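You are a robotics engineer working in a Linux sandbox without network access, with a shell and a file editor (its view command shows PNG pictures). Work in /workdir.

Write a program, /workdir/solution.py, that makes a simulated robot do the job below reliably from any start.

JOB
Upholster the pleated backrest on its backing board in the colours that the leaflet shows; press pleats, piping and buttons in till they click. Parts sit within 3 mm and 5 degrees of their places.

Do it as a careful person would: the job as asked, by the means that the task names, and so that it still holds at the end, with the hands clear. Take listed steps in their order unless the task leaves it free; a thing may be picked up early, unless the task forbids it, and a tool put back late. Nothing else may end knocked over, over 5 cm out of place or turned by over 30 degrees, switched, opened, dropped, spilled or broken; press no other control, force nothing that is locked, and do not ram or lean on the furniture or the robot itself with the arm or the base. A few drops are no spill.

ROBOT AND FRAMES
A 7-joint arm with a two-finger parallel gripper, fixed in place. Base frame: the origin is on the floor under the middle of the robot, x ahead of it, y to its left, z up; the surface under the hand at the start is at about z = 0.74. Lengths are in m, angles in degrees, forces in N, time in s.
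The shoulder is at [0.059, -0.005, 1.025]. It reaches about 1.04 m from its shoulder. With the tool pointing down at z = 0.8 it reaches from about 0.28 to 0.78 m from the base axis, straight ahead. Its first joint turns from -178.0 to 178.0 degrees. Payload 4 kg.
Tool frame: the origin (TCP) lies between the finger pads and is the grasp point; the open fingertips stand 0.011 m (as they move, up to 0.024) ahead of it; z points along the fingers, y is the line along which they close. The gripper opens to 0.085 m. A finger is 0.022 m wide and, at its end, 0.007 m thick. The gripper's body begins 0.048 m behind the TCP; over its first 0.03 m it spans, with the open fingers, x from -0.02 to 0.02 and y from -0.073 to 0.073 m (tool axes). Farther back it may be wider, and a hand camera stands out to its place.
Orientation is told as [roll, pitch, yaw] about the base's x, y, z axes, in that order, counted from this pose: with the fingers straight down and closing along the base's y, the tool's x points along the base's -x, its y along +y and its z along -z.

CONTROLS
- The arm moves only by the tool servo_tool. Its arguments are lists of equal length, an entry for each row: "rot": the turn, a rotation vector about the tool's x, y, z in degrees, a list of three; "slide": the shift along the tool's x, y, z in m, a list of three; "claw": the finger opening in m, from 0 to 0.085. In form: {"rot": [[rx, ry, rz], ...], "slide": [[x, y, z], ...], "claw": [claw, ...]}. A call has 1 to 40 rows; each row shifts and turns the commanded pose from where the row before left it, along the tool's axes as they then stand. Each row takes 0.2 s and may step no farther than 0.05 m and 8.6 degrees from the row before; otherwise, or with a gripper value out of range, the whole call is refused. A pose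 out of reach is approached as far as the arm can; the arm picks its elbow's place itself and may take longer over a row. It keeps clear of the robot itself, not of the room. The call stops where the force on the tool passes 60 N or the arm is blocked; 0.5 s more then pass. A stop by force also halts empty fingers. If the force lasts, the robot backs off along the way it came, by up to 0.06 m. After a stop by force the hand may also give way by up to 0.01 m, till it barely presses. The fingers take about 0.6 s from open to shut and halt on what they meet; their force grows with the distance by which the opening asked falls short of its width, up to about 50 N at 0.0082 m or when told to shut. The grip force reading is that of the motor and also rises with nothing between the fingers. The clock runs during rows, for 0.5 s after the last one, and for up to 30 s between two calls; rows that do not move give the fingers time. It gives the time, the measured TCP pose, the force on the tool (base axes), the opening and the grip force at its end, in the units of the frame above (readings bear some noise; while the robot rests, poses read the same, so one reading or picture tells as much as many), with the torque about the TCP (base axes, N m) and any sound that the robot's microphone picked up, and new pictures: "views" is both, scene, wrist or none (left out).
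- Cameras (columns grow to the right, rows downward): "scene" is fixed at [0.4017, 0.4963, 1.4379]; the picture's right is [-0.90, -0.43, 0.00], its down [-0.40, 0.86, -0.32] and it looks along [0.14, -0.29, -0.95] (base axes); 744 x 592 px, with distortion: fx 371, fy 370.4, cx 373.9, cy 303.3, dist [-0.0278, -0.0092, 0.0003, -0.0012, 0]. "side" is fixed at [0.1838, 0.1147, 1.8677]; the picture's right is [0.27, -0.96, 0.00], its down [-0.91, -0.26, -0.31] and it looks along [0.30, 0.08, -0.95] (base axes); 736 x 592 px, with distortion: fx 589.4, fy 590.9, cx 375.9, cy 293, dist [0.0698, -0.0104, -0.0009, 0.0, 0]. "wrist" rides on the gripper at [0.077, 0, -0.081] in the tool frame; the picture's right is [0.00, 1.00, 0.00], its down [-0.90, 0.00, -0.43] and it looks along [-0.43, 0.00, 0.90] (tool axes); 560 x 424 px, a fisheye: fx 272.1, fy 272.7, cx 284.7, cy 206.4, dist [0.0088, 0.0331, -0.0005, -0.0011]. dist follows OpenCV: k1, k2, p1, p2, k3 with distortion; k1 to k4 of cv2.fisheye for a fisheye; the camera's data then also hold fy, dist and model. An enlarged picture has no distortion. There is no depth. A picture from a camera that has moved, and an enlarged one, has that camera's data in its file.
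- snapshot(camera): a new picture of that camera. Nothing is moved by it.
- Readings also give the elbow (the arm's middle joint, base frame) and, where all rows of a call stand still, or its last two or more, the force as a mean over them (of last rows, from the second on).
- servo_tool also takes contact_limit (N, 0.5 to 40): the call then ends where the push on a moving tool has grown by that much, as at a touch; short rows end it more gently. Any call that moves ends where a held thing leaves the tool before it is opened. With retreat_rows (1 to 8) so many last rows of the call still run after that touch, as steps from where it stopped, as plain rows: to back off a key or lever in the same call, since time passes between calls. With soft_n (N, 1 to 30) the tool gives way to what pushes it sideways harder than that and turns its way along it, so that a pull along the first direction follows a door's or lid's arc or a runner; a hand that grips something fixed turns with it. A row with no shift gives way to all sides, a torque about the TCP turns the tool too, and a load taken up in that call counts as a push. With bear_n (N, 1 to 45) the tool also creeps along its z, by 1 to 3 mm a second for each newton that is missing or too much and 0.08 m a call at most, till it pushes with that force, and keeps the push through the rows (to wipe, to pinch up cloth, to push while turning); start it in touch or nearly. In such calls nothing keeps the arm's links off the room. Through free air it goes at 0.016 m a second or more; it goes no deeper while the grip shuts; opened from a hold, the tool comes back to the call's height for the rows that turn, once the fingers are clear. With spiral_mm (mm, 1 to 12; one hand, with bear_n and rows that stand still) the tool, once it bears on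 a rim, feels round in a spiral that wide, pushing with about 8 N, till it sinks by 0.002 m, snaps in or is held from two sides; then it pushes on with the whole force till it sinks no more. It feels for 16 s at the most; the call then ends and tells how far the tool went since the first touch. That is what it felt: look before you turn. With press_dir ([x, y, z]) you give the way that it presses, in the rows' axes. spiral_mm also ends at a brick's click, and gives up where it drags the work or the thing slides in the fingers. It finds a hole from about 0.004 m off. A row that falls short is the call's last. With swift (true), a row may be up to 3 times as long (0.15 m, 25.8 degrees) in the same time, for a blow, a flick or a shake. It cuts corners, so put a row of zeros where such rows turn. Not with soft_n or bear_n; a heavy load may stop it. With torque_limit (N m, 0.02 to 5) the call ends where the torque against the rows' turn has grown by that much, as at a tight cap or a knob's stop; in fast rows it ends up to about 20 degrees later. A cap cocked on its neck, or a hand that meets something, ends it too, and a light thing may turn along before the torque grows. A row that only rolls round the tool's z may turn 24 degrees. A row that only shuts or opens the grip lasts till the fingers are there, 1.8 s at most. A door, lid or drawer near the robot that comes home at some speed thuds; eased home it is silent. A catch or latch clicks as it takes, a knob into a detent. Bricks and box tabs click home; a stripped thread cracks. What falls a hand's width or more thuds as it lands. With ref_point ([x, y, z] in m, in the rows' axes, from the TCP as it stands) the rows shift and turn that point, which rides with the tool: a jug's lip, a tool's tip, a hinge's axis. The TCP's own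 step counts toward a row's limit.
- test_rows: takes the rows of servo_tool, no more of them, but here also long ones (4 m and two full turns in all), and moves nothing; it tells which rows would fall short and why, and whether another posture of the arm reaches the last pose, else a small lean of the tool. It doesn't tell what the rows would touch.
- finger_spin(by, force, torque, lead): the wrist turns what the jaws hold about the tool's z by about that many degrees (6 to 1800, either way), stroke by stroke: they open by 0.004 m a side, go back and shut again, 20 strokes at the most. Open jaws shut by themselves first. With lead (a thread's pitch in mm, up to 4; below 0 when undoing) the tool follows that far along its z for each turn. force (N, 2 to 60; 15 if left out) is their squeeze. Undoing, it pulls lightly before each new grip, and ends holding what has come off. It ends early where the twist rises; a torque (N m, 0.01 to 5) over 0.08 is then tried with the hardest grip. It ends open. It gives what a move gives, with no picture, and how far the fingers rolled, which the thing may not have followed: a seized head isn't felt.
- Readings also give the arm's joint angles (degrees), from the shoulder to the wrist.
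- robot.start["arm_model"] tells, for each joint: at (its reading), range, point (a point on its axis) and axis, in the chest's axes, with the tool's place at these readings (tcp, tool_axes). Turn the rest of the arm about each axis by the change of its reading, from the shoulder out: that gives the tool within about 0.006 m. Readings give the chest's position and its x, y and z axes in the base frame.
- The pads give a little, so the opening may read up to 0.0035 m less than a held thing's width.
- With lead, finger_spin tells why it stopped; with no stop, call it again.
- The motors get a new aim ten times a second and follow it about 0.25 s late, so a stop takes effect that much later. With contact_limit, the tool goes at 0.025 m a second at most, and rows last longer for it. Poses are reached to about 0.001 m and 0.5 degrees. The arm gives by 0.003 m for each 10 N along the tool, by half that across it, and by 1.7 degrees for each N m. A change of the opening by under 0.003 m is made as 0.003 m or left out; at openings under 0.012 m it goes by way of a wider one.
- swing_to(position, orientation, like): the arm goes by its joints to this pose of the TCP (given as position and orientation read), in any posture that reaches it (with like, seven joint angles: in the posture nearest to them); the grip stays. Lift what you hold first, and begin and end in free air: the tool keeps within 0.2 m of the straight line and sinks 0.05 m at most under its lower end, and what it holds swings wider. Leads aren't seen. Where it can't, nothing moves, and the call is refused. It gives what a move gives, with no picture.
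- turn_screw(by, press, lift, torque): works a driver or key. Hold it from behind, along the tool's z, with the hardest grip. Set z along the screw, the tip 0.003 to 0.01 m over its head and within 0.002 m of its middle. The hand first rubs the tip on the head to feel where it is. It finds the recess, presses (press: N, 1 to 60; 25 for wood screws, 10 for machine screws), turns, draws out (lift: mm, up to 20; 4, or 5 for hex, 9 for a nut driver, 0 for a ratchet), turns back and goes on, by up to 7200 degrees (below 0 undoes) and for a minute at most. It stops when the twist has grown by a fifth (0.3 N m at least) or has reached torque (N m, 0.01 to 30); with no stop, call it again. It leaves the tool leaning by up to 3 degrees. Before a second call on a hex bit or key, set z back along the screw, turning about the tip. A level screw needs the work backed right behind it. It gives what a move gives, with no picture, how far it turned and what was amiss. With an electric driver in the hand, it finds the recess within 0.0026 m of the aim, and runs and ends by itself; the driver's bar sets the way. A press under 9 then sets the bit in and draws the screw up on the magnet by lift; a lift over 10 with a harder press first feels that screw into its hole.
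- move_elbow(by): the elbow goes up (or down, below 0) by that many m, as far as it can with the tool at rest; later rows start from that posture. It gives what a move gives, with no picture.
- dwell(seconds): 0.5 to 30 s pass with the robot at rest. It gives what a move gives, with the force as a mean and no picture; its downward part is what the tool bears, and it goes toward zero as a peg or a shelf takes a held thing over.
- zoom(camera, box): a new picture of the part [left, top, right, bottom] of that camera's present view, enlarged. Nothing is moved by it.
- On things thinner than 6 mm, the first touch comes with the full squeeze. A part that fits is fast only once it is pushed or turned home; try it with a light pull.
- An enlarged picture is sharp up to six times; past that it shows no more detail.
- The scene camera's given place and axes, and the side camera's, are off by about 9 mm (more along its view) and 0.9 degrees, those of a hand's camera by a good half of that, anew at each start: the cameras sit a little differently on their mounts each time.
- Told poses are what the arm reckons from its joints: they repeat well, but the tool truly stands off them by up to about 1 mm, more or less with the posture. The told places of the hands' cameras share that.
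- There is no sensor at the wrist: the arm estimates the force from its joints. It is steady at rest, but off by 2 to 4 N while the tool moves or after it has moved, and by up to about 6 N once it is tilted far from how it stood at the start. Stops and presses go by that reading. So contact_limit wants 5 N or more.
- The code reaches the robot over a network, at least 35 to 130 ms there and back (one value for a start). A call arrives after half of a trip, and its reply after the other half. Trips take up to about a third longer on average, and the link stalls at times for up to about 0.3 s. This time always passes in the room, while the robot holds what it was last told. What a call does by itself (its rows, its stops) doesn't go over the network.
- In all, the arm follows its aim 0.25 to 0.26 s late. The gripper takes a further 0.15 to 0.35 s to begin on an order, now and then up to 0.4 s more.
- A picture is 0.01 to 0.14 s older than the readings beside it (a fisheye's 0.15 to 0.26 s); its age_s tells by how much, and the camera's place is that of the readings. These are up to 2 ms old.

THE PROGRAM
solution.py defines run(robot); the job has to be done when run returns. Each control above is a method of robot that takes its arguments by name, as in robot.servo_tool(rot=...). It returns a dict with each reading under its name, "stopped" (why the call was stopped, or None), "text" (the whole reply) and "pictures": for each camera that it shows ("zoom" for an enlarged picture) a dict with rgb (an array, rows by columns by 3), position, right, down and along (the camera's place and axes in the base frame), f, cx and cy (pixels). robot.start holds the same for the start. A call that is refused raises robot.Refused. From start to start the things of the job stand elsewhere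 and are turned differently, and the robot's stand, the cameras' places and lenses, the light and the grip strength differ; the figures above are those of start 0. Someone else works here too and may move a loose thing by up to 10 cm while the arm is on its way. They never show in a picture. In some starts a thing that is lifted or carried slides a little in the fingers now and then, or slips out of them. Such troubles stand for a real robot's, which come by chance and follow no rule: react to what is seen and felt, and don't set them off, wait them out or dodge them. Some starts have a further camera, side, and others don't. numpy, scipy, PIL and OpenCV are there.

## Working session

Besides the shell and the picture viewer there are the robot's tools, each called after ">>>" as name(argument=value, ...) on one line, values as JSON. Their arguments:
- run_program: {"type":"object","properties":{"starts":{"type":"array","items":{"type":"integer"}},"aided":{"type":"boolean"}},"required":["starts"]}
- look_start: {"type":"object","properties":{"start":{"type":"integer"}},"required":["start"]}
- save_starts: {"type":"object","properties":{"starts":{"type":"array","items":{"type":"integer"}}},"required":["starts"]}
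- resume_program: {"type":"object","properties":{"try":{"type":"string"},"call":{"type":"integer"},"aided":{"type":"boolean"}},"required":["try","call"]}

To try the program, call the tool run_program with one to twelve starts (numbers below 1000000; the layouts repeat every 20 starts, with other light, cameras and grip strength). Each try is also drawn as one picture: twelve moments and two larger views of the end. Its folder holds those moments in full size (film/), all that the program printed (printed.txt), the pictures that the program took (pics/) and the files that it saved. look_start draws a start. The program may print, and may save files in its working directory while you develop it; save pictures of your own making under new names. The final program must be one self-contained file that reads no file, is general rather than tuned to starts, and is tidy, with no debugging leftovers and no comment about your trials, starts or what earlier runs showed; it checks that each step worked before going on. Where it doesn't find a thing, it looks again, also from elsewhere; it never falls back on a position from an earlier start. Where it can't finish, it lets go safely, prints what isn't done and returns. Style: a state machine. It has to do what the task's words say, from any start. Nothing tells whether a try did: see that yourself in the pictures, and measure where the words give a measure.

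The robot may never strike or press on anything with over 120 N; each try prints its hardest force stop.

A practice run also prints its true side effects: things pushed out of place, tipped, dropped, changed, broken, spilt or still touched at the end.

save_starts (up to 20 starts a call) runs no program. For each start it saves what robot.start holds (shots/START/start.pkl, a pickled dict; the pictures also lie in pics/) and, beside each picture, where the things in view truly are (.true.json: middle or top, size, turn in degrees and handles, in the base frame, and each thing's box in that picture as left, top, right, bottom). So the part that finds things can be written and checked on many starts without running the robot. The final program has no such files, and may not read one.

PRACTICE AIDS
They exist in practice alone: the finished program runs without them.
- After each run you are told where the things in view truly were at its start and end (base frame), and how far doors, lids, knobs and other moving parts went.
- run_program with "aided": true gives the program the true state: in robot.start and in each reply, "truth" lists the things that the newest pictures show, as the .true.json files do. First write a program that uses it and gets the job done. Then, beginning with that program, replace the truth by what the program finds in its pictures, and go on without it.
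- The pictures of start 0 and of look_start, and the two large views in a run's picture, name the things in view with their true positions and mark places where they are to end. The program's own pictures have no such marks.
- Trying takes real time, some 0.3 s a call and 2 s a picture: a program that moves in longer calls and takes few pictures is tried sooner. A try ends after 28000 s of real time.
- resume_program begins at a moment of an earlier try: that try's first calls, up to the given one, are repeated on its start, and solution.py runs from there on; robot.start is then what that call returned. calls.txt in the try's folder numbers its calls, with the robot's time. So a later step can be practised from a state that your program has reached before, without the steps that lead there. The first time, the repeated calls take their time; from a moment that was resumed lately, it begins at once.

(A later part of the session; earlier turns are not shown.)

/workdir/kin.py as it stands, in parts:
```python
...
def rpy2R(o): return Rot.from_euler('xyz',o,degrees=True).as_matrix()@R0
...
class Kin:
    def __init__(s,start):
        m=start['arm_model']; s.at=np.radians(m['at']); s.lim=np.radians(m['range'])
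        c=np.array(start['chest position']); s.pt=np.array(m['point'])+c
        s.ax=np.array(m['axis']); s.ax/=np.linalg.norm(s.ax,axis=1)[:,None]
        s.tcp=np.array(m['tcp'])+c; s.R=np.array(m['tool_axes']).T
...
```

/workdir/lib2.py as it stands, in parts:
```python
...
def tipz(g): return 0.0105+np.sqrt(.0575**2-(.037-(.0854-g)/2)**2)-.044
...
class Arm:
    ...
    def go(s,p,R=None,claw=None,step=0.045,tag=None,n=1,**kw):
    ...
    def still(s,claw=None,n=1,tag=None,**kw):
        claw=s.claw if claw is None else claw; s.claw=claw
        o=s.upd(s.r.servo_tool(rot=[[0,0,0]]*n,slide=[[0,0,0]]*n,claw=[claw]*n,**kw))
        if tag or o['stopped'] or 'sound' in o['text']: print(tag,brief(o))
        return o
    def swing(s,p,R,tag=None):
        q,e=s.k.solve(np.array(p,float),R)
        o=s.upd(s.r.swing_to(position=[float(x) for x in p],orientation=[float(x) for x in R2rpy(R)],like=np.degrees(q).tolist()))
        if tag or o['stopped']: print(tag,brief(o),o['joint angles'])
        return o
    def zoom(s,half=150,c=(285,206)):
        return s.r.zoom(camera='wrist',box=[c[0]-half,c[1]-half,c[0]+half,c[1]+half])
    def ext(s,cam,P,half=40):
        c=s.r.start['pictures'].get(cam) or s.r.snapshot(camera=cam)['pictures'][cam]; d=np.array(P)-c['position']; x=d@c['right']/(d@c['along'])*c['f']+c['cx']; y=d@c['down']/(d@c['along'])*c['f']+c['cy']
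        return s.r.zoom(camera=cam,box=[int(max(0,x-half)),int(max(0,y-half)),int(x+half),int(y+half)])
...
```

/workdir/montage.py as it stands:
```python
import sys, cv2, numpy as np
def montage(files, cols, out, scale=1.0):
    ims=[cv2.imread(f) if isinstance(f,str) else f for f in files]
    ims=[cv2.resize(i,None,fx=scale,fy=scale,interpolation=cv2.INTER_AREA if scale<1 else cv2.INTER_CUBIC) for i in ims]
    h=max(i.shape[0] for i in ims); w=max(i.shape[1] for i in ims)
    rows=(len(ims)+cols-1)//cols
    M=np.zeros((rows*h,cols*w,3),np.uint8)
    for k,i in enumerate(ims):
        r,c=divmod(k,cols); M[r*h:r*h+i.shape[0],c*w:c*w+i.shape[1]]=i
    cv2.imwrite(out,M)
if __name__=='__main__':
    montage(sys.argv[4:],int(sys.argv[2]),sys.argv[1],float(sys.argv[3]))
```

View /workdir/v/m2.png

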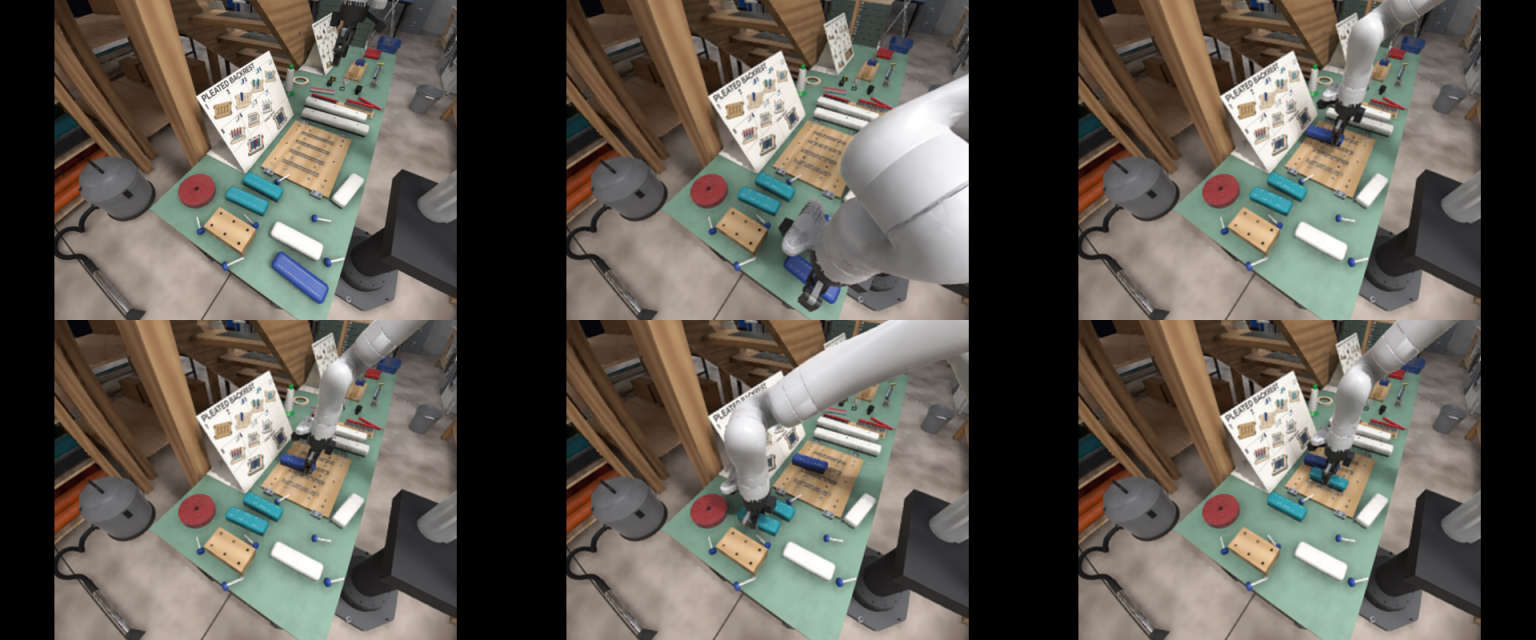

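```bash
cd /workdir
cat kin.py lib2.py > solution.py; cat >> solution.py <<'E'
def run(robot):
    a=Arm(robot.__class__ and robot) if 'arm_model' in robot.start else None
    B=np.array([0.495,-0.0195]); v=-0.0945
    c=np.array([0.346,-0.535,0.746]); w=np.array([0.438,0.899,0]); e=np.array([0.899,-0.438,0]); n=np.array([0,0,1.])
    R=np.array([-e,w,-n]).T
    p=c-0.064*e; p[2]=0.741+tipz(0.033)
    a.swing([p[0],p[1],0.86],R); a.go(p+[0,0,0.02],R,claw=0.05); a.go(p,R,contact_limit=6); a.still(0.0,tag='grip'); a.go([p[0],p[1],0.88],R,tag='up'); a.zoom(100,(285,300))
    ph=np.radians(33); e=np.array([1.,0,0]); w=np.array([0,np.sin(ph),np.cos(ph)]); n=np.cross(e,w); R=np.array([-e,w,-n]).T
    fb=np.array([B[0]-0.067-0.027,B[1]+v+0.003,0.774])+0.004*n
    p=fb+0.0165*w+0.0173*n+0.003*e
    a.swing([p[0],p[1],0.9],rpy2R([0,0,0+180]) if 0 else R,tag='over'); a.go(p+0.03*w,R,tag='above'); a.go(p,R,contact_limit=6,n=3,tag='in'); a.ext('scene',p+[0.03,0,0],45); a.zoom(150,(285,260))
    a.go(p+0.004*w,R,claw=0.045,tag='open'); a.go(a.p-0.022*e,R,contact_limit=8,tag='out'); a.ext('scene',p+[0.03,0,0],45);a.zoom(150,(285,260))
    a.go(a.p+[0,0,0.08],R)
    R=rpy2R([0,0,180]); a.swing([B[0]-0.06,B[1]+v,0.87],R); a.zoom(150)
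    t=np.array([B[0]-0.067-0.027+0.011,B[1]+v,0.778+tipz(0.013)])
    a.go(t+[0,0,0.03],R,claw=0.055); a.go(t,R,contact_limit=6); a.still(0.0,tag='grip'); a.zoom(150)
E
python3 - <<'E'
s=open('/workdir/solution.py').read()
import pickle
st=pickle.load(open('/workdir/shots/7/start.pkl','rb'))
s=s.replace("    a=Arm(robot.__class__ and robot) if 'arm_model' in robot.start else None\n","    robot.start.setdefault('arm_model',%r); robot.start.setdefault('pictures',{}); a=Arm(robot); a.claw=0.054\n"%st['arm_model'])
open('/workdir/solution.py','w').write(s)
E
```

```text
(no output)
```

>>> resume_program(try="runs/009_start7", call=40)

```text
start 7: the program ran to its end; ended at 122 s after 24 calls; force stops 0; side effects: rest piping0 is still touched; picture: runs/010_start7/film.png
truly, at the start (base frame, m): vinyl bolster middle [0.468, -0.253, 0.76], turned -88.0 degrees; vinyl bolster middle [0.492, -0.348, 0.76], turned -91.0 degrees; vinyl pleat middle [0.322, 0.083, 0.758], turned -15.0 degrees; vinyl pleat middle [0.587, 0.287, 0.758], turned -85.0 degrees; vinyl pleat middle [0.362, 0.394, 0.758], turned -95.0 degrees; vinyl pleat middle [0.57, 0.216, 0.758], turned -90.0 degrees; vinyl pleat middle [0.403, 0.319, 0.758], turned -88.0 degrees; tufting button middle [0.294, 0.31, 0.747], turned 164.0 degrees; tufting button middle [0.666, 0.424, 0.748], turned -33.0 degrees; tufting button middle [0.528, 0.151, 0.754], turned 61.0 degrees; tufting button middle [0.519, 0.451, 0.747], turned 178.0 degrees; tufting button middle [0.362, 0.219, 0.747], turned 146.0 degrees; tufting button middle [0.543, 0.334, 0.748], turned -15.0 degrees; piping strip middle [0.346, -0.535, 0.746], turned -116.0 degrees; piping strip middle [0.566, -0.406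, 0.762], turned -90.0 degrees; piping strip middle [0.394, -0.45, 0.762], turned -90.0 degrees
truly, at the end (base frame, m): vinyl bolster middle [0.468, -0.253, 0.76], turned -88.0 degrees; vinyl bolster middle [0.492, -0.348, 0.76], turned -91.0 degrees; vinyl pleat middle [0.322, 0.083, 0.758], turned -15.0 degrees; vinyl pleat middle [0.495, 0.042, 0.77], turned -90.0 degrees; vinyl pleat middle [0.55, -0.019, 0.775], turned -90.0 degrees; vinyl pleat middle [0.495, -0.082, 0.77], turned -91.0 degrees; vinyl pleat middle [0.495, -0.144, 0.77], turned -90.0 degrees; tufting button middle [0.294, 0.31, 0.747], turned 164.0 degrees; tufting button middle [0.666, 0.424, 0.748], turned -33.0 degrees; tufting button middle [0.528, 0.151, 0.754], turned 61.0 degrees; tufting button middle [0.519, 0.451, 0.747], turned 178.0 degrees; tufting button middle [0.362, 0.219, 0.748], turned 147.0 degrees; tufting button middle [0.544, 0.338, 0.748], turned 56.0 degrees; piping strip middle [0.464, -0.114, 0.774], turned -90.0 degrees; piping strip middle [0.566, -0.406, 0.762], turned -90.0 degrees; piping strip middle [0.394, -0.45, 0.762], turned -90.0 degrees
grip [0.2886, -0.5072, 0.7646] [0.2, -0.1, -25.8] F[-0.2, 0.0, 1.4] T[0.03, -0.22, -0.04] gap 0.0337 50.2 t97.0 mean force: [-0.38, -0.34, 0.87]
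up [0.2882, -0.5078, 0.8791] [-0.3, 0.3, -25.9] F[-1.2, -1.2, 0.9] T[0.24, -0.08, 0.05] gap 0.0337 48.7 t98.9 
over [0.4041, -0.1203, 0.8998] [57.1, 0.2, 0.2] F[-3.1, -1.5, 0.5] T[0.07, -0.45, -0.48] gap 0.0337 49.8 t101.7  [-46.8, 47.6, 1.7, 92.3, -34.8, 89.8, -114.8]
above [0.4046, -0.1031, 0.8251] [56.8, -0.4, -0.3] F[-2.7, -1.2, 1.4] T[-0.03, -0.35, -0.4] gap 0.0337 50.3 t103.4 
in [0.4036, -0.1204, 0.7995] [57.0, 0.2, 0.2] F[-2.4, -0.6, -0.4] T[0.22, -0.29, -0.45] gap 0.0337 50.1 t105.2 
open [0.4042, -0.1179, 0.8029] [57.1, -0.2, 0.1] F[-3.0, -2.2, -0.8] T[0.32, -0.45, -0.56] gap 0.0449 0.0 t106.7 
out [0.3818, -0.1174, 0.803] [56.9, 0.2, -0.1] F[-1.1, -1.0, 2.3] T[-0.1, -0.15, -0.32] gap 0.0449 0.0 t108.2 
grip [0.4115, -0.1137, 0.8021] [-0.4, 0.0, 179.6] F[-1.3, -0.8, 1.9] T[0.18, -0.13, 0.06] gap 0.0129 49.7 t122.2 mean force: [-1.42, -0.8, 1.22]
```

```bash
cd /workdir; P=$(ls -d runs/* | tail -1); python3 montage.py v/m2.png 4 0.65 $(ls $P/pics/*zoom.png | head -8)
```

```text
(no output)
```

View /workdir/v/m2.png

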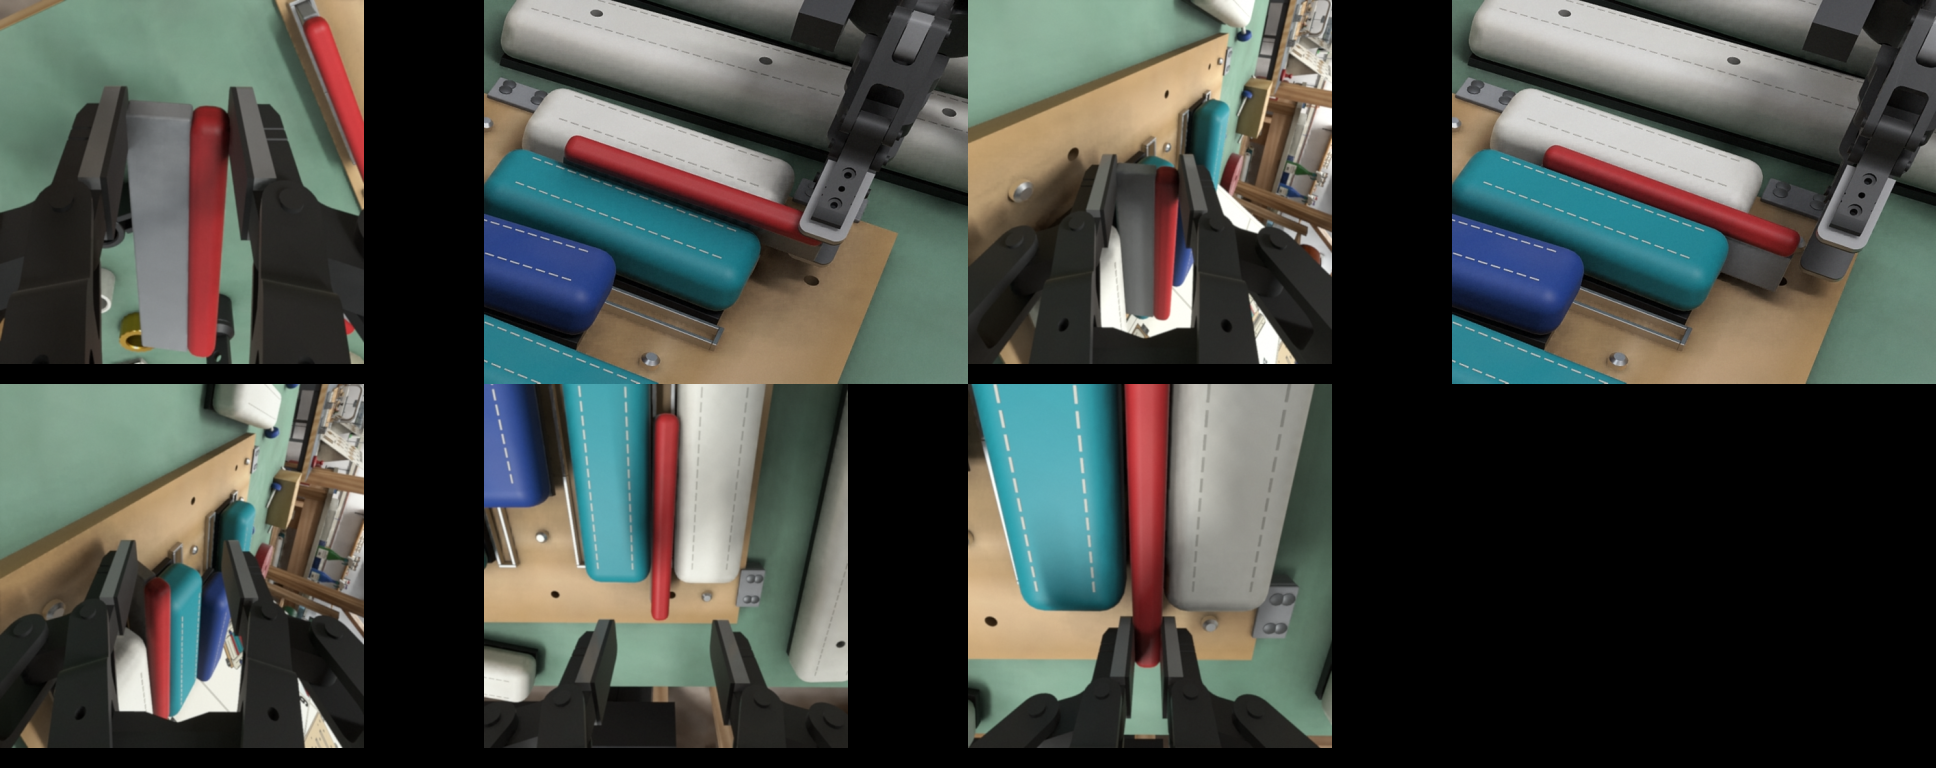

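```bash
cd /workdir
python3 - <<'E'
import json,glob,numpy as np
from scipy.spatial.transform import Rotation as Rot
c=json.load(open(sorted(glob.glob('runs/004_start7/pics/*zoom.json'))[5])); R=np.array([c['right'],c['down'],c['along']]).T
p=np.array(c['position'])+R@np.array([1.5,-5.7,-7.5])/1000; R=R@Rot.from_rotvec(np.radians([-.237,-.149,0])).as_matrix()
for uv,z in [((218/1.1,487/1.1),0.751),((412/1.1,172/1.1),0.743)]:
    d=R@np.array([(uv[0]-c['cx'])/c['f'],(uv[1]-c['cy'])/c['f'],1]); print(p+d*(z-p[2])/d[2])
E
tail -1 runs/010_start7/calls.txt
python3 - <<'E'
s=open('/workdir/solution.py').read()
i=s.index("    c=np.array([0.346")
s=s[:i]+'''    R=rpy2R([0,0,180]); y=B[1]+v
    a.still(0.025); a.go(a.p+[-0.032,0,0],R); a.still(0.0)
    a.go([B[0]-0.067-0.011,y,0.781+0.0238],R,contact_limit=8,tag='push'); a.go(a.p+[-0.003,0,0.03],R); a.go([B[0],y,0.84],R); a.zoom(150)
    a.go([B[0],y,0.80],R,contact_limit=5,n=10,tag='touch'); a.still(n=5,bear_n=40,tag='press'); a.go([B[0],y,0.87],R,claw=0.07)
    R=rpy2R([0,0,182]); z=0.780-0.014+tipz(0.05)
    a.swing([0.468,-0.253,0.87],R); a.zoom(170); a.go([0.468,-0.253,z],R); a.still(0.0,tag='grip'); a.go([0.468,-0.253,0.87],R,tag='up'); a.zoom(190)
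    R=rpy2R([0,0,90]); t=B+[-0.1,0]
    a.swing([*t,0.87],R); a.go([*t,z+0.03],R); a.zoom(190); a.go([*t,z+0.008],R,contact_limit=6,n=5,tag='touch'); a.still(0.054,tag='open'); a.go([*t,0.85],R); a.still(0.0)
    t2=t+[0,0.05]; a.go([*t2,0.83],R); a.go([*t2,0.80],R,contact_limit=6,n=5,tag='touch'); a.still(n=5,bear_n=30,tag='press'); a.go([*t2,0.87],R,claw=0.04); a.zoom(190)
'''
open('/workdir/solution.py','w').write(s)
E
```

```text
[0.38381357 0.22888095 0.751     ]
[0.33617093 0.20592046 0.743     ]
64 122.2 s zoom
```

>>> resume_program(try="runs/010_start7", call=64)

```text
start 7: the program ran to its end; ended at 163 s after 28 calls; force stops 0; side effects: none; picture: runs/011_start7/film.png
truly, at the start (base frame, m): vinyl bolster middle [0.468, -0.253, 0.76], turned -88.0 degrees; vinyl bolster middle [0.492, -0.348, 0.76], turned -91.0 degrees; vinyl pleat middle [0.322, 0.083, 0.758], turned -15.0 degrees; vinyl pleat middle [0.587, 0.287, 0.758], turned -85.0 degrees; vinyl pleat middle [0.362, 0.394, 0.758], turned -95.0 degrees; vinyl pleat middle [0.57, 0.216, 0.758], turned -90.0 degrees; vinyl pleat middle [0.403, 0.319, 0.758], turned -88.0 degrees; tufting button middle [0.294, 0.31, 0.747], turned 164.0 degrees; tufting button middle [0.666, 0.424, 0.748], turned -33.0 degrees; tufting button middle [0.528, 0.151, 0.754], turned 61.0 degrees; tufting button middle [0.519, 0.451, 0.747], turned 178.0 degrees; tufting button middle [0.362, 0.219, 0.747], turned 146.0 degrees; tufting button middle [0.543, 0.334, 0.748], turned -15.0 degrees; piping strip middle [0.346, -0.535, 0.746], turned -116.0 degrees; piping strip middle [0.566, -0.406, 0.762], turned -90.0 degrees; piping strip middle [0.394, -0.45, 0.762], turned -90.0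 degrees
truly, at the end (base frame, m): vinyl bolster middle [0.396, -0.02, 0.772], turned 180.0 degrees; vinyl bolster middle [0.492, -0.348, 0.76], turned -91.0 degrees; vinyl pleat middle [0.322, 0.083, 0.758], turned -15.0 degrees; vinyl pleat middle [0.495, 0.042, 0.77], turned -90.0 degrees; vinyl pleat middle [0.55, -0.019, 0.775], turned -90.0 degrees; vinyl pleat middle [0.495, -0.082, 0.77], turned -91.0 degrees; vinyl pleat middle [0.495, -0.144, 0.77], turned -90.0 degrees; tufting button middle [0.294, 0.31, 0.747], turned 164.0 degrees; tufting button middle [0.666, 0.424, 0.748], turned -33.0 degrees; tufting button middle [0.528, 0.151, 0.754], turned 61.0 degrees; tufting button middle [0.519, 0.451, 0.747], turned 178.0 degrees; tufting button middle [0.362, 0.219, 0.748], turned 147.0 degrees; tufting button middle [0.544, 0.338, 0.748], turned 56.0 degrees; piping strip middle [0.495, -0.113, 0.769], turned -90.0 degrees; piping strip middle [0.566, -0.406, 0.762], turned -90.0 degrees; piping strip middle [0.394, -0.45, 0.762], turned -90.0 degrees
push [0.4172, -0.1134, 0.8049] [0.1, 0.2, -179.8] F[-0.4, 0.9, 0.7] T[-0.15, -0.05, -0.1] gap 0.0 40.5 t127.6 
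touch [0.4949, -0.1138, 0.8101] [0.3, -0.2, -179.9] F[-1.3, -0.4, 0.5] T[0.16, -0.22, 0.04] gap 0.0 40.6 t132.7 stopped in row 10: the force on the tool changed by as much as was asked; the commanded pose now lies on the row's line, as far along as the tool got
press [0.4944, -0.114, 0.8087] [0.4, 0.0, -179.9] F[-12.7, 2.6, 40.5] T[0.15, 0.08, 0.05] gap 0.0 39.8 t134.2 mean force: [-9.53, 1.75, 28.73] | heard: snap
grip [0.4683, -0.2521, 0.7865] [0.1, -0.2, -177.8] F[-0.7, -0.8, 1.2] T[0.15, -0.18, 0.03] gap 0.0502 49.6 t141.0 mean force: [-0.96, -0.9, 0.9]
up [0.468, -0.2531, 0.8688] [0.1, -0.3, -177.8] F[-0.1, -0.3, -1.0] T[0.05, -0.08, 0.11] gap 0.0502 50.1 t142.7 
touch [0.3962, -0.0197, 0.7985] [0.0, 0.0, 89.9] F[-0.6, 0.0, 0.1] T[-0.17, -0.14, 0.04] gap 0.0502 49.9 t153.4 stopped in row 5: the force on the tool changed by as much as was asked; the commanded pose now lies on the row's line, as far along as the tool got
open [0.3949, -0.0192, 0.7985] [0.0, -0.1, 89.9] F[0.2, 0.0, 0.9] T[0.01, 0.0, 0.06] gap 0.0548 0.0 t154.6 mean force: [0.15, -0.2, 1.01]
touch [0.3952, 0.0302, 0.8157] [0.0, 0.0, 89.9] F[-0.5, -0.3, 1.1] T[0.0, -0.06, 0.03] gap 0.0 39.8 t159.8 stopped in row 4: the force on the tool changed by as much as was asked; the commanded pose now lies on the row's line, as far along as the tool got
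press [0.3951, 0.0302, 0.8156] [-0.2, 0.0, 89.9] F[-6.4, -1.1, 30.4] T[-0.01, 0.09, 0.02] gap 0.0 40.1 t161.3 mean force: [-5.55, -1.05, 25.35]
```

```bash
cd /workdir; P=$(ls -d runs/* | tail -1); tail -1 $P/calls.txt; python3 montage.py v/m2.png 5 0.6 $(ls $P/pics/*zoom.png | head -8)
```

```text
92 162.5 s zoom
```

View /workdir/v/m2.png

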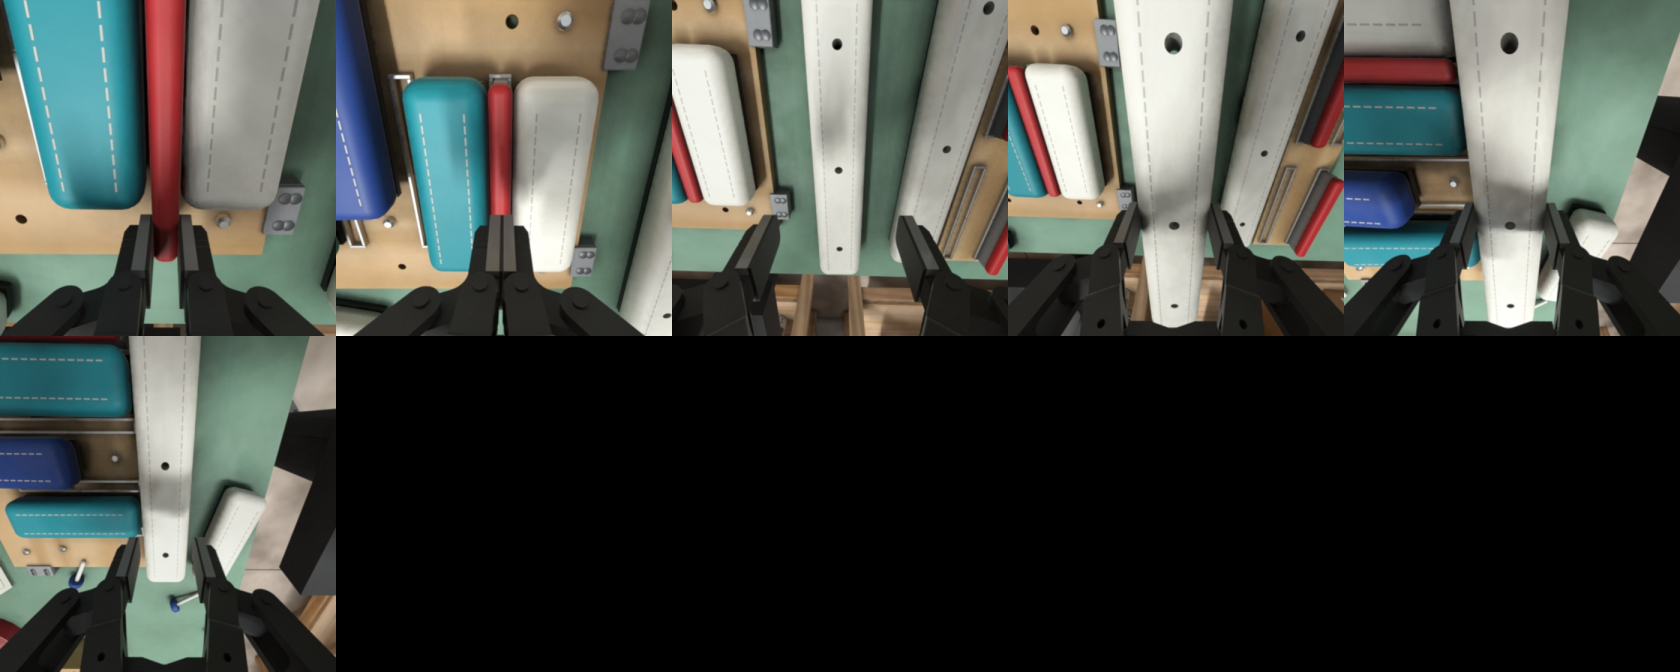

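```bash
cd /workdir
python3 - <<'E'
s=open('/workdir/solution.py').read()
i=s.index("    R=rpy2R([0,0,180]); y=B[1]+v")
s=s[:i]+'''    a.claw=0.04
    H=np.array([0.3838,0.2289,0.751]); ah=np.array([-0.9006,-0.4346,0]); up=np.array([0,0,1.]); ax=ah*np.cos(np.radians(9))-up*np.sin(np.radians(9))
    t=np.radians(40); z=ah*np.sin(t)-up*np.cos(t); x=ah*np.cos(t)+up*np.sin(t); R=np.array([x,np.cross(z,x),z]).T
    g=np.array([-0.004,0,0.016]); p=H-R@g
    a.swing(p+[0,0,0.1],R,tag='over'); a.go(p-0.03*z,R,claw=0.036); a.zoom(90,(285,240)); a.go(p,R,contact_limit=6,n=3); a.still(0.0,tag='grip'); a.go(p+[0,0,0.12],R,tag='up'); a.zoom(90,(285,240))
    at=R.T@ax; tip=g+0.055*at; be=np.arctan2(at[0],at[2]); print(np.degrees(be))
    d=np.array([0,1.,0]); z=d*np.sin(be)-up*np.cos(be); x=-d*np.cos(be)-up*np.sin(be); R=np.array([x,np.cross(z,x),z]).T
    hole=np.array([0.3955,-0.0197,0.792]); p=hole-R@tip
    a.swing(p+[0,0,0.05],R,tag='over'); a.go(p+[0,0,0.006],R); a.zoom(90,(285,240)); a.ext('scene',hole+[0,0,0.03],35)
    a.go(p-[0,0,0.03],R,contact_limit=6,n=8,tag='in'); a.zoom(90,(285,240)); a.still(0.036); a.go(a.p-0.04*z,R); a.zoom(90,(285,240))
    R=rpy2R([0,0,90]); a.swing(hole+[0,0,0.09],R); a.still(0.0); a.go(hole+[0,0,0.02],R,contact_limit=6,n=8,tag='touch'); a.still(n=5,bear_n=40,tag='press'); a.go(hole+[0,0,0.08],R,claw=0.04); a.zoom(120)
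'''
open('/workdir/solution.py','w').write(s)
E
```

```text
(no output)
```

>>> resume_program(try="runs/011_start7", call=92)

```text
start 7: the program ran to its end; ended at 211 s after 23 calls; force stops 0; side effects: none; picture: runs/012_start7/film.png
truly, at the start (base frame, m): vinyl bolster middle [0.468, -0.253, 0.76], turned -88.0 degrees; vinyl bolster middle [0.492, -0.348, 0.76], turned -91.0 degrees; vinyl pleat middle [0.322, 0.083, 0.758], turned -15.0 degrees; vinyl pleat middle [0.587, 0.287, 0.758], turned -85.0 degrees; vinyl pleat middle [0.362, 0.394, 0.758], turned -95.0 degrees; vinyl pleat middle [0.57, 0.216, 0.758], turned -90.0 degrees; vinyl pleat middle [0.403, 0.319, 0.758], turned -88.0 degrees; tufting button middle [0.294, 0.31, 0.747], turned 164.0 degrees; tufting button middle [0.666, 0.424, 0.748], turned -33.0 degrees; tufting button middle [0.528, 0.151, 0.754], turned 61.0 degrees; tufting button middle [0.519, 0.451, 0.747], turned 178.0 degrees; tufting button middle [0.362, 0.219, 0.747], turned 146.0 degrees; tufting button middle [0.543, 0.334, 0.748], turned -15.0 degrees; piping strip middle [0.346, -0.535, 0.746], turned -116.0 degrees; piping strip middle [0.566, -0.406, 0.762], turned -90.0 degrees; piping strip middle [0.394, -0.45, 0.762], turned -90.0 degrees
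truly, at the end (base frame, m): vinyl bolster middle [0.396, -0.02, 0.772], turned -180.0 degrees; vinyl bolster middle [0.492, -0.348, 0.76], turned -91.0 degrees; vinyl pleat middle [0.322, 0.083, 0.758], turned -15.0 degrees; vinyl pleat middle [0.495, 0.042, 0.77], turned -90.0 degrees; vinyl pleat middle [0.55, -0.019, 0.775], turned -90.0 degrees; vinyl pleat middle [0.495, -0.082, 0.77], turned -91.0 degrees; vinyl pleat middle [0.495, -0.144, 0.77], turned -90.0 degrees; tufting button middle [0.294, 0.31, 0.747], turned 164.0 degrees; tufting button middle [0.666, 0.424, 0.748], turned -33.0 degrees; tufting button middle [0.528, 0.151, 0.754], turned 61.0 degrees; tufting button middle [0.519, 0.451, 0.747], turned 178.0 degrees; tufting button middle [0.397, -0.02, 0.774], turned -105.0 degrees; tufting button middle [0.544, 0.338, 0.748], turned 56.0 degrees; piping strip middle [0.495, -0.113, 0.769], turned -90.0 degrees; piping strip middle [0.566, -0.406, 0.762], turned -90.0 degrees; piping strip middle [0.394, -0.45, 0.762], turned -90.0 degrees
over [0.3906, 0.2317, 0.8663] [-0.1, 39.8, 25.6] F[-1.6, -1.3, -0.3] T[0.09, -0.3, -0.09] gap 0.0399 0.1 t176.2  [20.2, 56.1, -24.5, 69.3, 10.1, 97.1, 161.5]
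grip [0.3894, 0.2318, 0.7658] [-0.1, 39.8, 26.1] F[-0.7, 0.1, 0.3] T[0.01, -0.24, 0.18] gap 0.0211 49.5 t180.3 mean force: [-0.62, 0.13, 0.27]
up [0.3907, 0.2311, 0.8843] [0.5, 40.2, 26.0] F[-1.7, -0.2, 1.1] T[0.09, -0.42, 0.1] gap 0.0211 50.3 t182.3 
40.999623922365394
over [0.3956, -0.0333, 0.9053] [0.0, -40.9, 90.0] F[-1.5, -0.6, 0.5] T[0.12, -0.29, -0.25] gap 0.0211 49.8 t193.9  [-34.1, 30.8, 1.7, 111.0, -35.5, 69.4, -32.0]
in [0.3964, -0.0329, 0.8266] [-0.5, -41.0, 90.3] F[2.4, -0.7, 1.1] T[0.14, -0.34, -0.16] gap 0.0211 49.9 t197.8 
touch [0.3964, -0.0203, 0.8292] [0.2, 0.1, 90.0] F[-1.0, -0.8, 1.5] T[0.0, -0.2, -0.02] gap 0.0 39.6 t208.4 stopped in row 7: the force on the tool changed by as much as was asked; the commanded pose now lies on the row's line, as far along as the tool got
press [0.3961, -0.0202, 0.8277] [-0.3, 0.2, 90.0] F[-7.8, -0.7, 39.0] T[0.0, -0.07, 0.03] gap 0.0 39.7 t209.9 mean force: [-6.14, -0.72, 29.69] | heard: snap
```

```bash
cd /workdir; P=$(ls -d runs/* | tail -1); tail -1 $P/calls.txt; python3 montage.py v/m2.png 4 0.65 $(ls $P/pics/*zoom.png | tail -7)
```

```text
115 211.4 s zoom
```

View /workdir/v/m2.png

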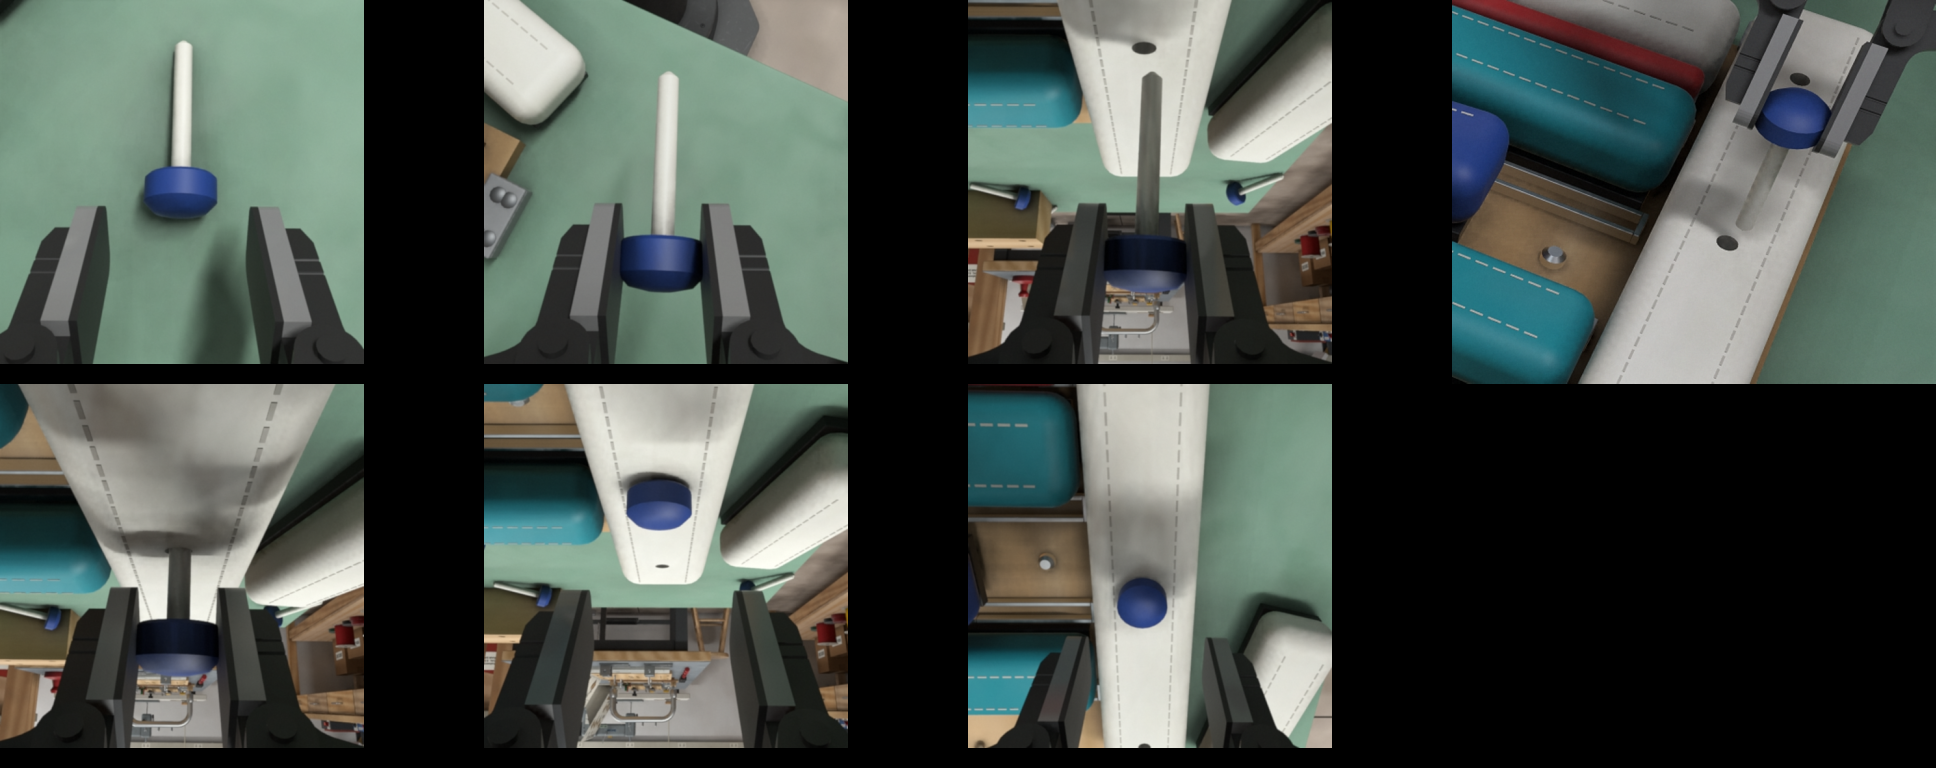

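```bash
cd /workdir; cp solution.py exp_button.py
cat > cstat.py <<'E'
import pickle,json,numpy as np,cv2
np.set_printoptions(precision=2,suppress=True,linewidth=170)
def proj(c,P):
    R=np.array([c['right'],c['down'],c['along']]).T; d=(np.atleast_2d(P)-c['position'])@R
    if c.get('model')=='fisheye':
        r=np.hypot(d[:,0],d[:,1])+1e-9; t=np.arctan2(r,d[:,2]); k=c['dist']; td=t*(1+k[0]*t**2+k[1]*t**4+k[2]*t**6+k[3]*t**8); x=d[:,0]/r*td; y=d[:,1]/r*td
    else:
        x=d[:,0]/d[:,2]; y=d[:,1]/d[:,2]; k=c['dist']; r2=x*x+y*y; s=1+k[0]*r2+k[1]*r2*r2; x,y=x*s,y*s
    return np.c_[x*c['f']+c['cx'],y*c['fy']+c['cy']]
for i in range(20):
  s=pickle.load(open(f'shots/{i}/start.pkl','rb'))
  for cam in ['wrist']+(['scene'] if i%3==0 else []):
    c=s['pictures'][cam]; im=c['rgb'].astype(float); T=json.load(open(f'shots/{i}/pics/000_{cam}.true.json'))['things']
    L=np.log(im+4); a=L[...,0]-L[...,1]; b=L[...,2]-L[...,1]
    g=(a<-0.12)&(a>-0.6)&(b<0.1)&(b>-0.4)&(b-a>0.02)&(im[...,1]>50); m=np.median(im[g],0); out=f'{i} {cam} green {m} {np.median(a[g]):.2f} {np.median(b[g]):.2f} |'
    for t in T:
        if 'pleat' in t['name']:
            uv=proj(c,np.array(t['centre'])+[0,0,0.018])[0].round().astype(int)
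            if 0<=uv[0]<im.shape[1] and 0<=uv[1]<im.shape[0]:
                p=np.log(im[uv[1],uv[0]]+4)-np.log(m+4); out+=f' ({p[0]-p[1]:.2f},{p[2]-p[1]:.2f},{p[1]:.1f})'
    print(out)
E
python3 cstat.py
```

```text
0 wrist green [129. 163. 148.] -0.22 -0.09 | (0.22,0.09,0.4) (-0.69,0.20,0.1) (-0.80,0.20,0.1) (0.22,0.09,0.4)
0 scene green [116. 147. 133.] -0.22 -0.10 | (0.23,0.09,0.5) (-0.45,0.21,0.1) (0.07,0.54,-0.3) (-0.52,0.20,0.2) (0.23,0.10,0.5)
1 wrist green [112. 136. 122.] -0.19 -0.11 | (0.22,0.07,0.3) (-0.75,0.21,-0.2) (-0.02,0.59,-0.3) (-0.81,0.20,-0.0) (0.20,0.08,0.5)
2 wrist green [ 96. 119. 104.] -0.18 -0.15 | (0.28,0.08,0.3) (-0.58,0.17,-0.0) (0.11,0.46,-0.1) (-0.56,0.17,0.1) (0.26,0.05,0.4)
3 wrist green [163. 201. 182.] -0.21 -0.10 | (0.21,0.10,0.2) (-0.66,0.19,0.1) (-0.04,0.57,-0.3) (-0.71,0.19,0.0) (0.21,0.10,0.2)
3 scene green [116. 158. 148.] -0.29 -0.06 | (0.26,0.06,0.5) (-0.34,0.19,0.2) (0.03,0.52,-0.1) (-0.42,0.19,0.2) (0.25,0.06,0.5)
4 wrist green [119.  144.5 129. ] -0.18 -0.11 | (0.21,0.10,0.5) (-0.66,0.20,0.0) (-0.11,0.58,-0.6) (-0.47,0.18,0.1) (0.21,0.10,0.4)
5 wrist green [139. 171. 153.] -0.20 -0.11 | (0.20,0.11,0.4) (-0.69,0.20,-0.2) (-0.05,0.64,-0.4) (-0.80,0.19,0.0) (0.20,0.11,0.4)
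6 wrist green [127. 153. 138.] -0.18 -0.10 | (0.19,0.09,0.5) (-0.70,0.20,0.1) (-0.04,0.60,-0.2) (-0.69,0.18,-0.1) (0.17,0.10,0.5)
6 scene green [142. 172. 155.] -0.18 -0.10 | (0.19,0.10,0.4) (-0.74,0.19,0.1) (-0.06,0.68,-0.4) (-0.65,0.17,-0.1) (0.18,0.09,0.4)
7 wrist green [104. 132. 114.] -0.23 -0.15 | (0.23,0.10,0.6) (-0.52,0.20,0.2) (-0.58,0.21,0.2)
8 wrist green [68.  97.5 93. ] -0.41 -0.02 | (0.36,-0.01,0.9) (-0.36,0.08,0.5) (0.24,0.48,-0.0) (-0.43,0.07,0.5) (0.36,-0.02,0.9)
9 wrist green [112. 137. 121.] -0.19 -0.11 | (0.22,0.11,0.5) (-0.65,0.21,0.1) (-0.08,0.68,-0.4) (-0.74,0.22,0.1) (0.21,0.10,0.5)
9 scene green [129. 155. 137.] -0.18 -0.12 | (0.21,0.10,0.5) (-0.59,0.20,-0.0) (-0.04,0.64,-0.4) (-0.64,0.20,0.0) (0.19,0.10,0.5)
10 wrist green [124. 153. 134.] -0.20 -0.13 | (0.19,0.10,0.5) (-0.47,0.18,0.1) (0.04,0.51,-0.1) (-0.65,0.18,0.1) (0.20,0.11,0.5)
11 wrist green [108. 139. 132.] -0.25 -0.05 | (0.21,0.09,0.5) (-0.75,0.18,-0.1) (-0.02,0.60,-0.5) (-0.80,0.20,0.1) (0.23,0.08,0.4)
12 wrist green [110. 133. 117.] -0.18 -0.12 | (0.16,0.15,0.5) (-0.23,0.19,0.1) (-0.50,0.20,0.1)
12 scene green [53. 71. 71.] -0.31 0.00 | (0.17,-0.15,0.7) (-0.38,0.05,0.8) (0.05,0.52,-0.2) (-0.52,0.05,0.8) (0.28,-0.02,1.2)
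13 wrist green [119. 151. 143.] -0.22 -0.05 | (0.23,0.05,0.5) (-0.49,0.18,0.3) (-0.03,0.61,-0.2) (-0.57,0.18,0.3) (0.23,0.05,0.5)
14 wrist green [128. 164. 152.] -0.24 -0.07 | (0.23,0.09,0.4) (-0.80,0.20,-0.0) (-0.08,0.65,-0.4) (-0.74,0.19,0.0) (0.22,0.09,0.4)
15 wrist green [131. 161. 143.] -0.19 -0.11 | (0.20,0.12,0.4) (-0.20,0.15,0.0) (-0.22,0.20,0.0)
15 scene green [136. 164. 144.] -0.18 -0.13 | (0.18,0.11,0.4) (-0.39,0.16,-0.2) (-0.02,0.61,-0.4) (-0.37,0.13,-0.1) (0.18,0.10,0.4)
16 wrist green [120. 149. 124.] -0.20 -0.17 |
17 wrist green [111. 135. 120.] -0.20 -0.12 | (0.18,0.12,0.5) (-0.74,0.18,0.1) (-0.05,0.63,-0.3) (-0.79,0.20,-0.1) (0.17,0.11,0.5)
18 wrist green [132. 159. 142.] -0.18 -0.11 | (0.18,0.09,0.5) (-0.54,0.19,0.0) (-0.30,0.17,0.3)
18 scene green [130. 160. 143.] -0.19 -0.11 | (0.20,0.12,0.4) (-0.46,0.21,0.1) (0.04,0.56,-0.2) (-0.54,0.20,0.1) (0.20,0.11,0.5)
19 wrist green [ 71. 103.  99.] -0.31 -0.04 | (0.40,-0.00,0.8) (-0.44,0.07,0.1) (0.20,0.47,0.0) (-0.54,0.06,0.1) (0.38,-0.01,0.8)
```

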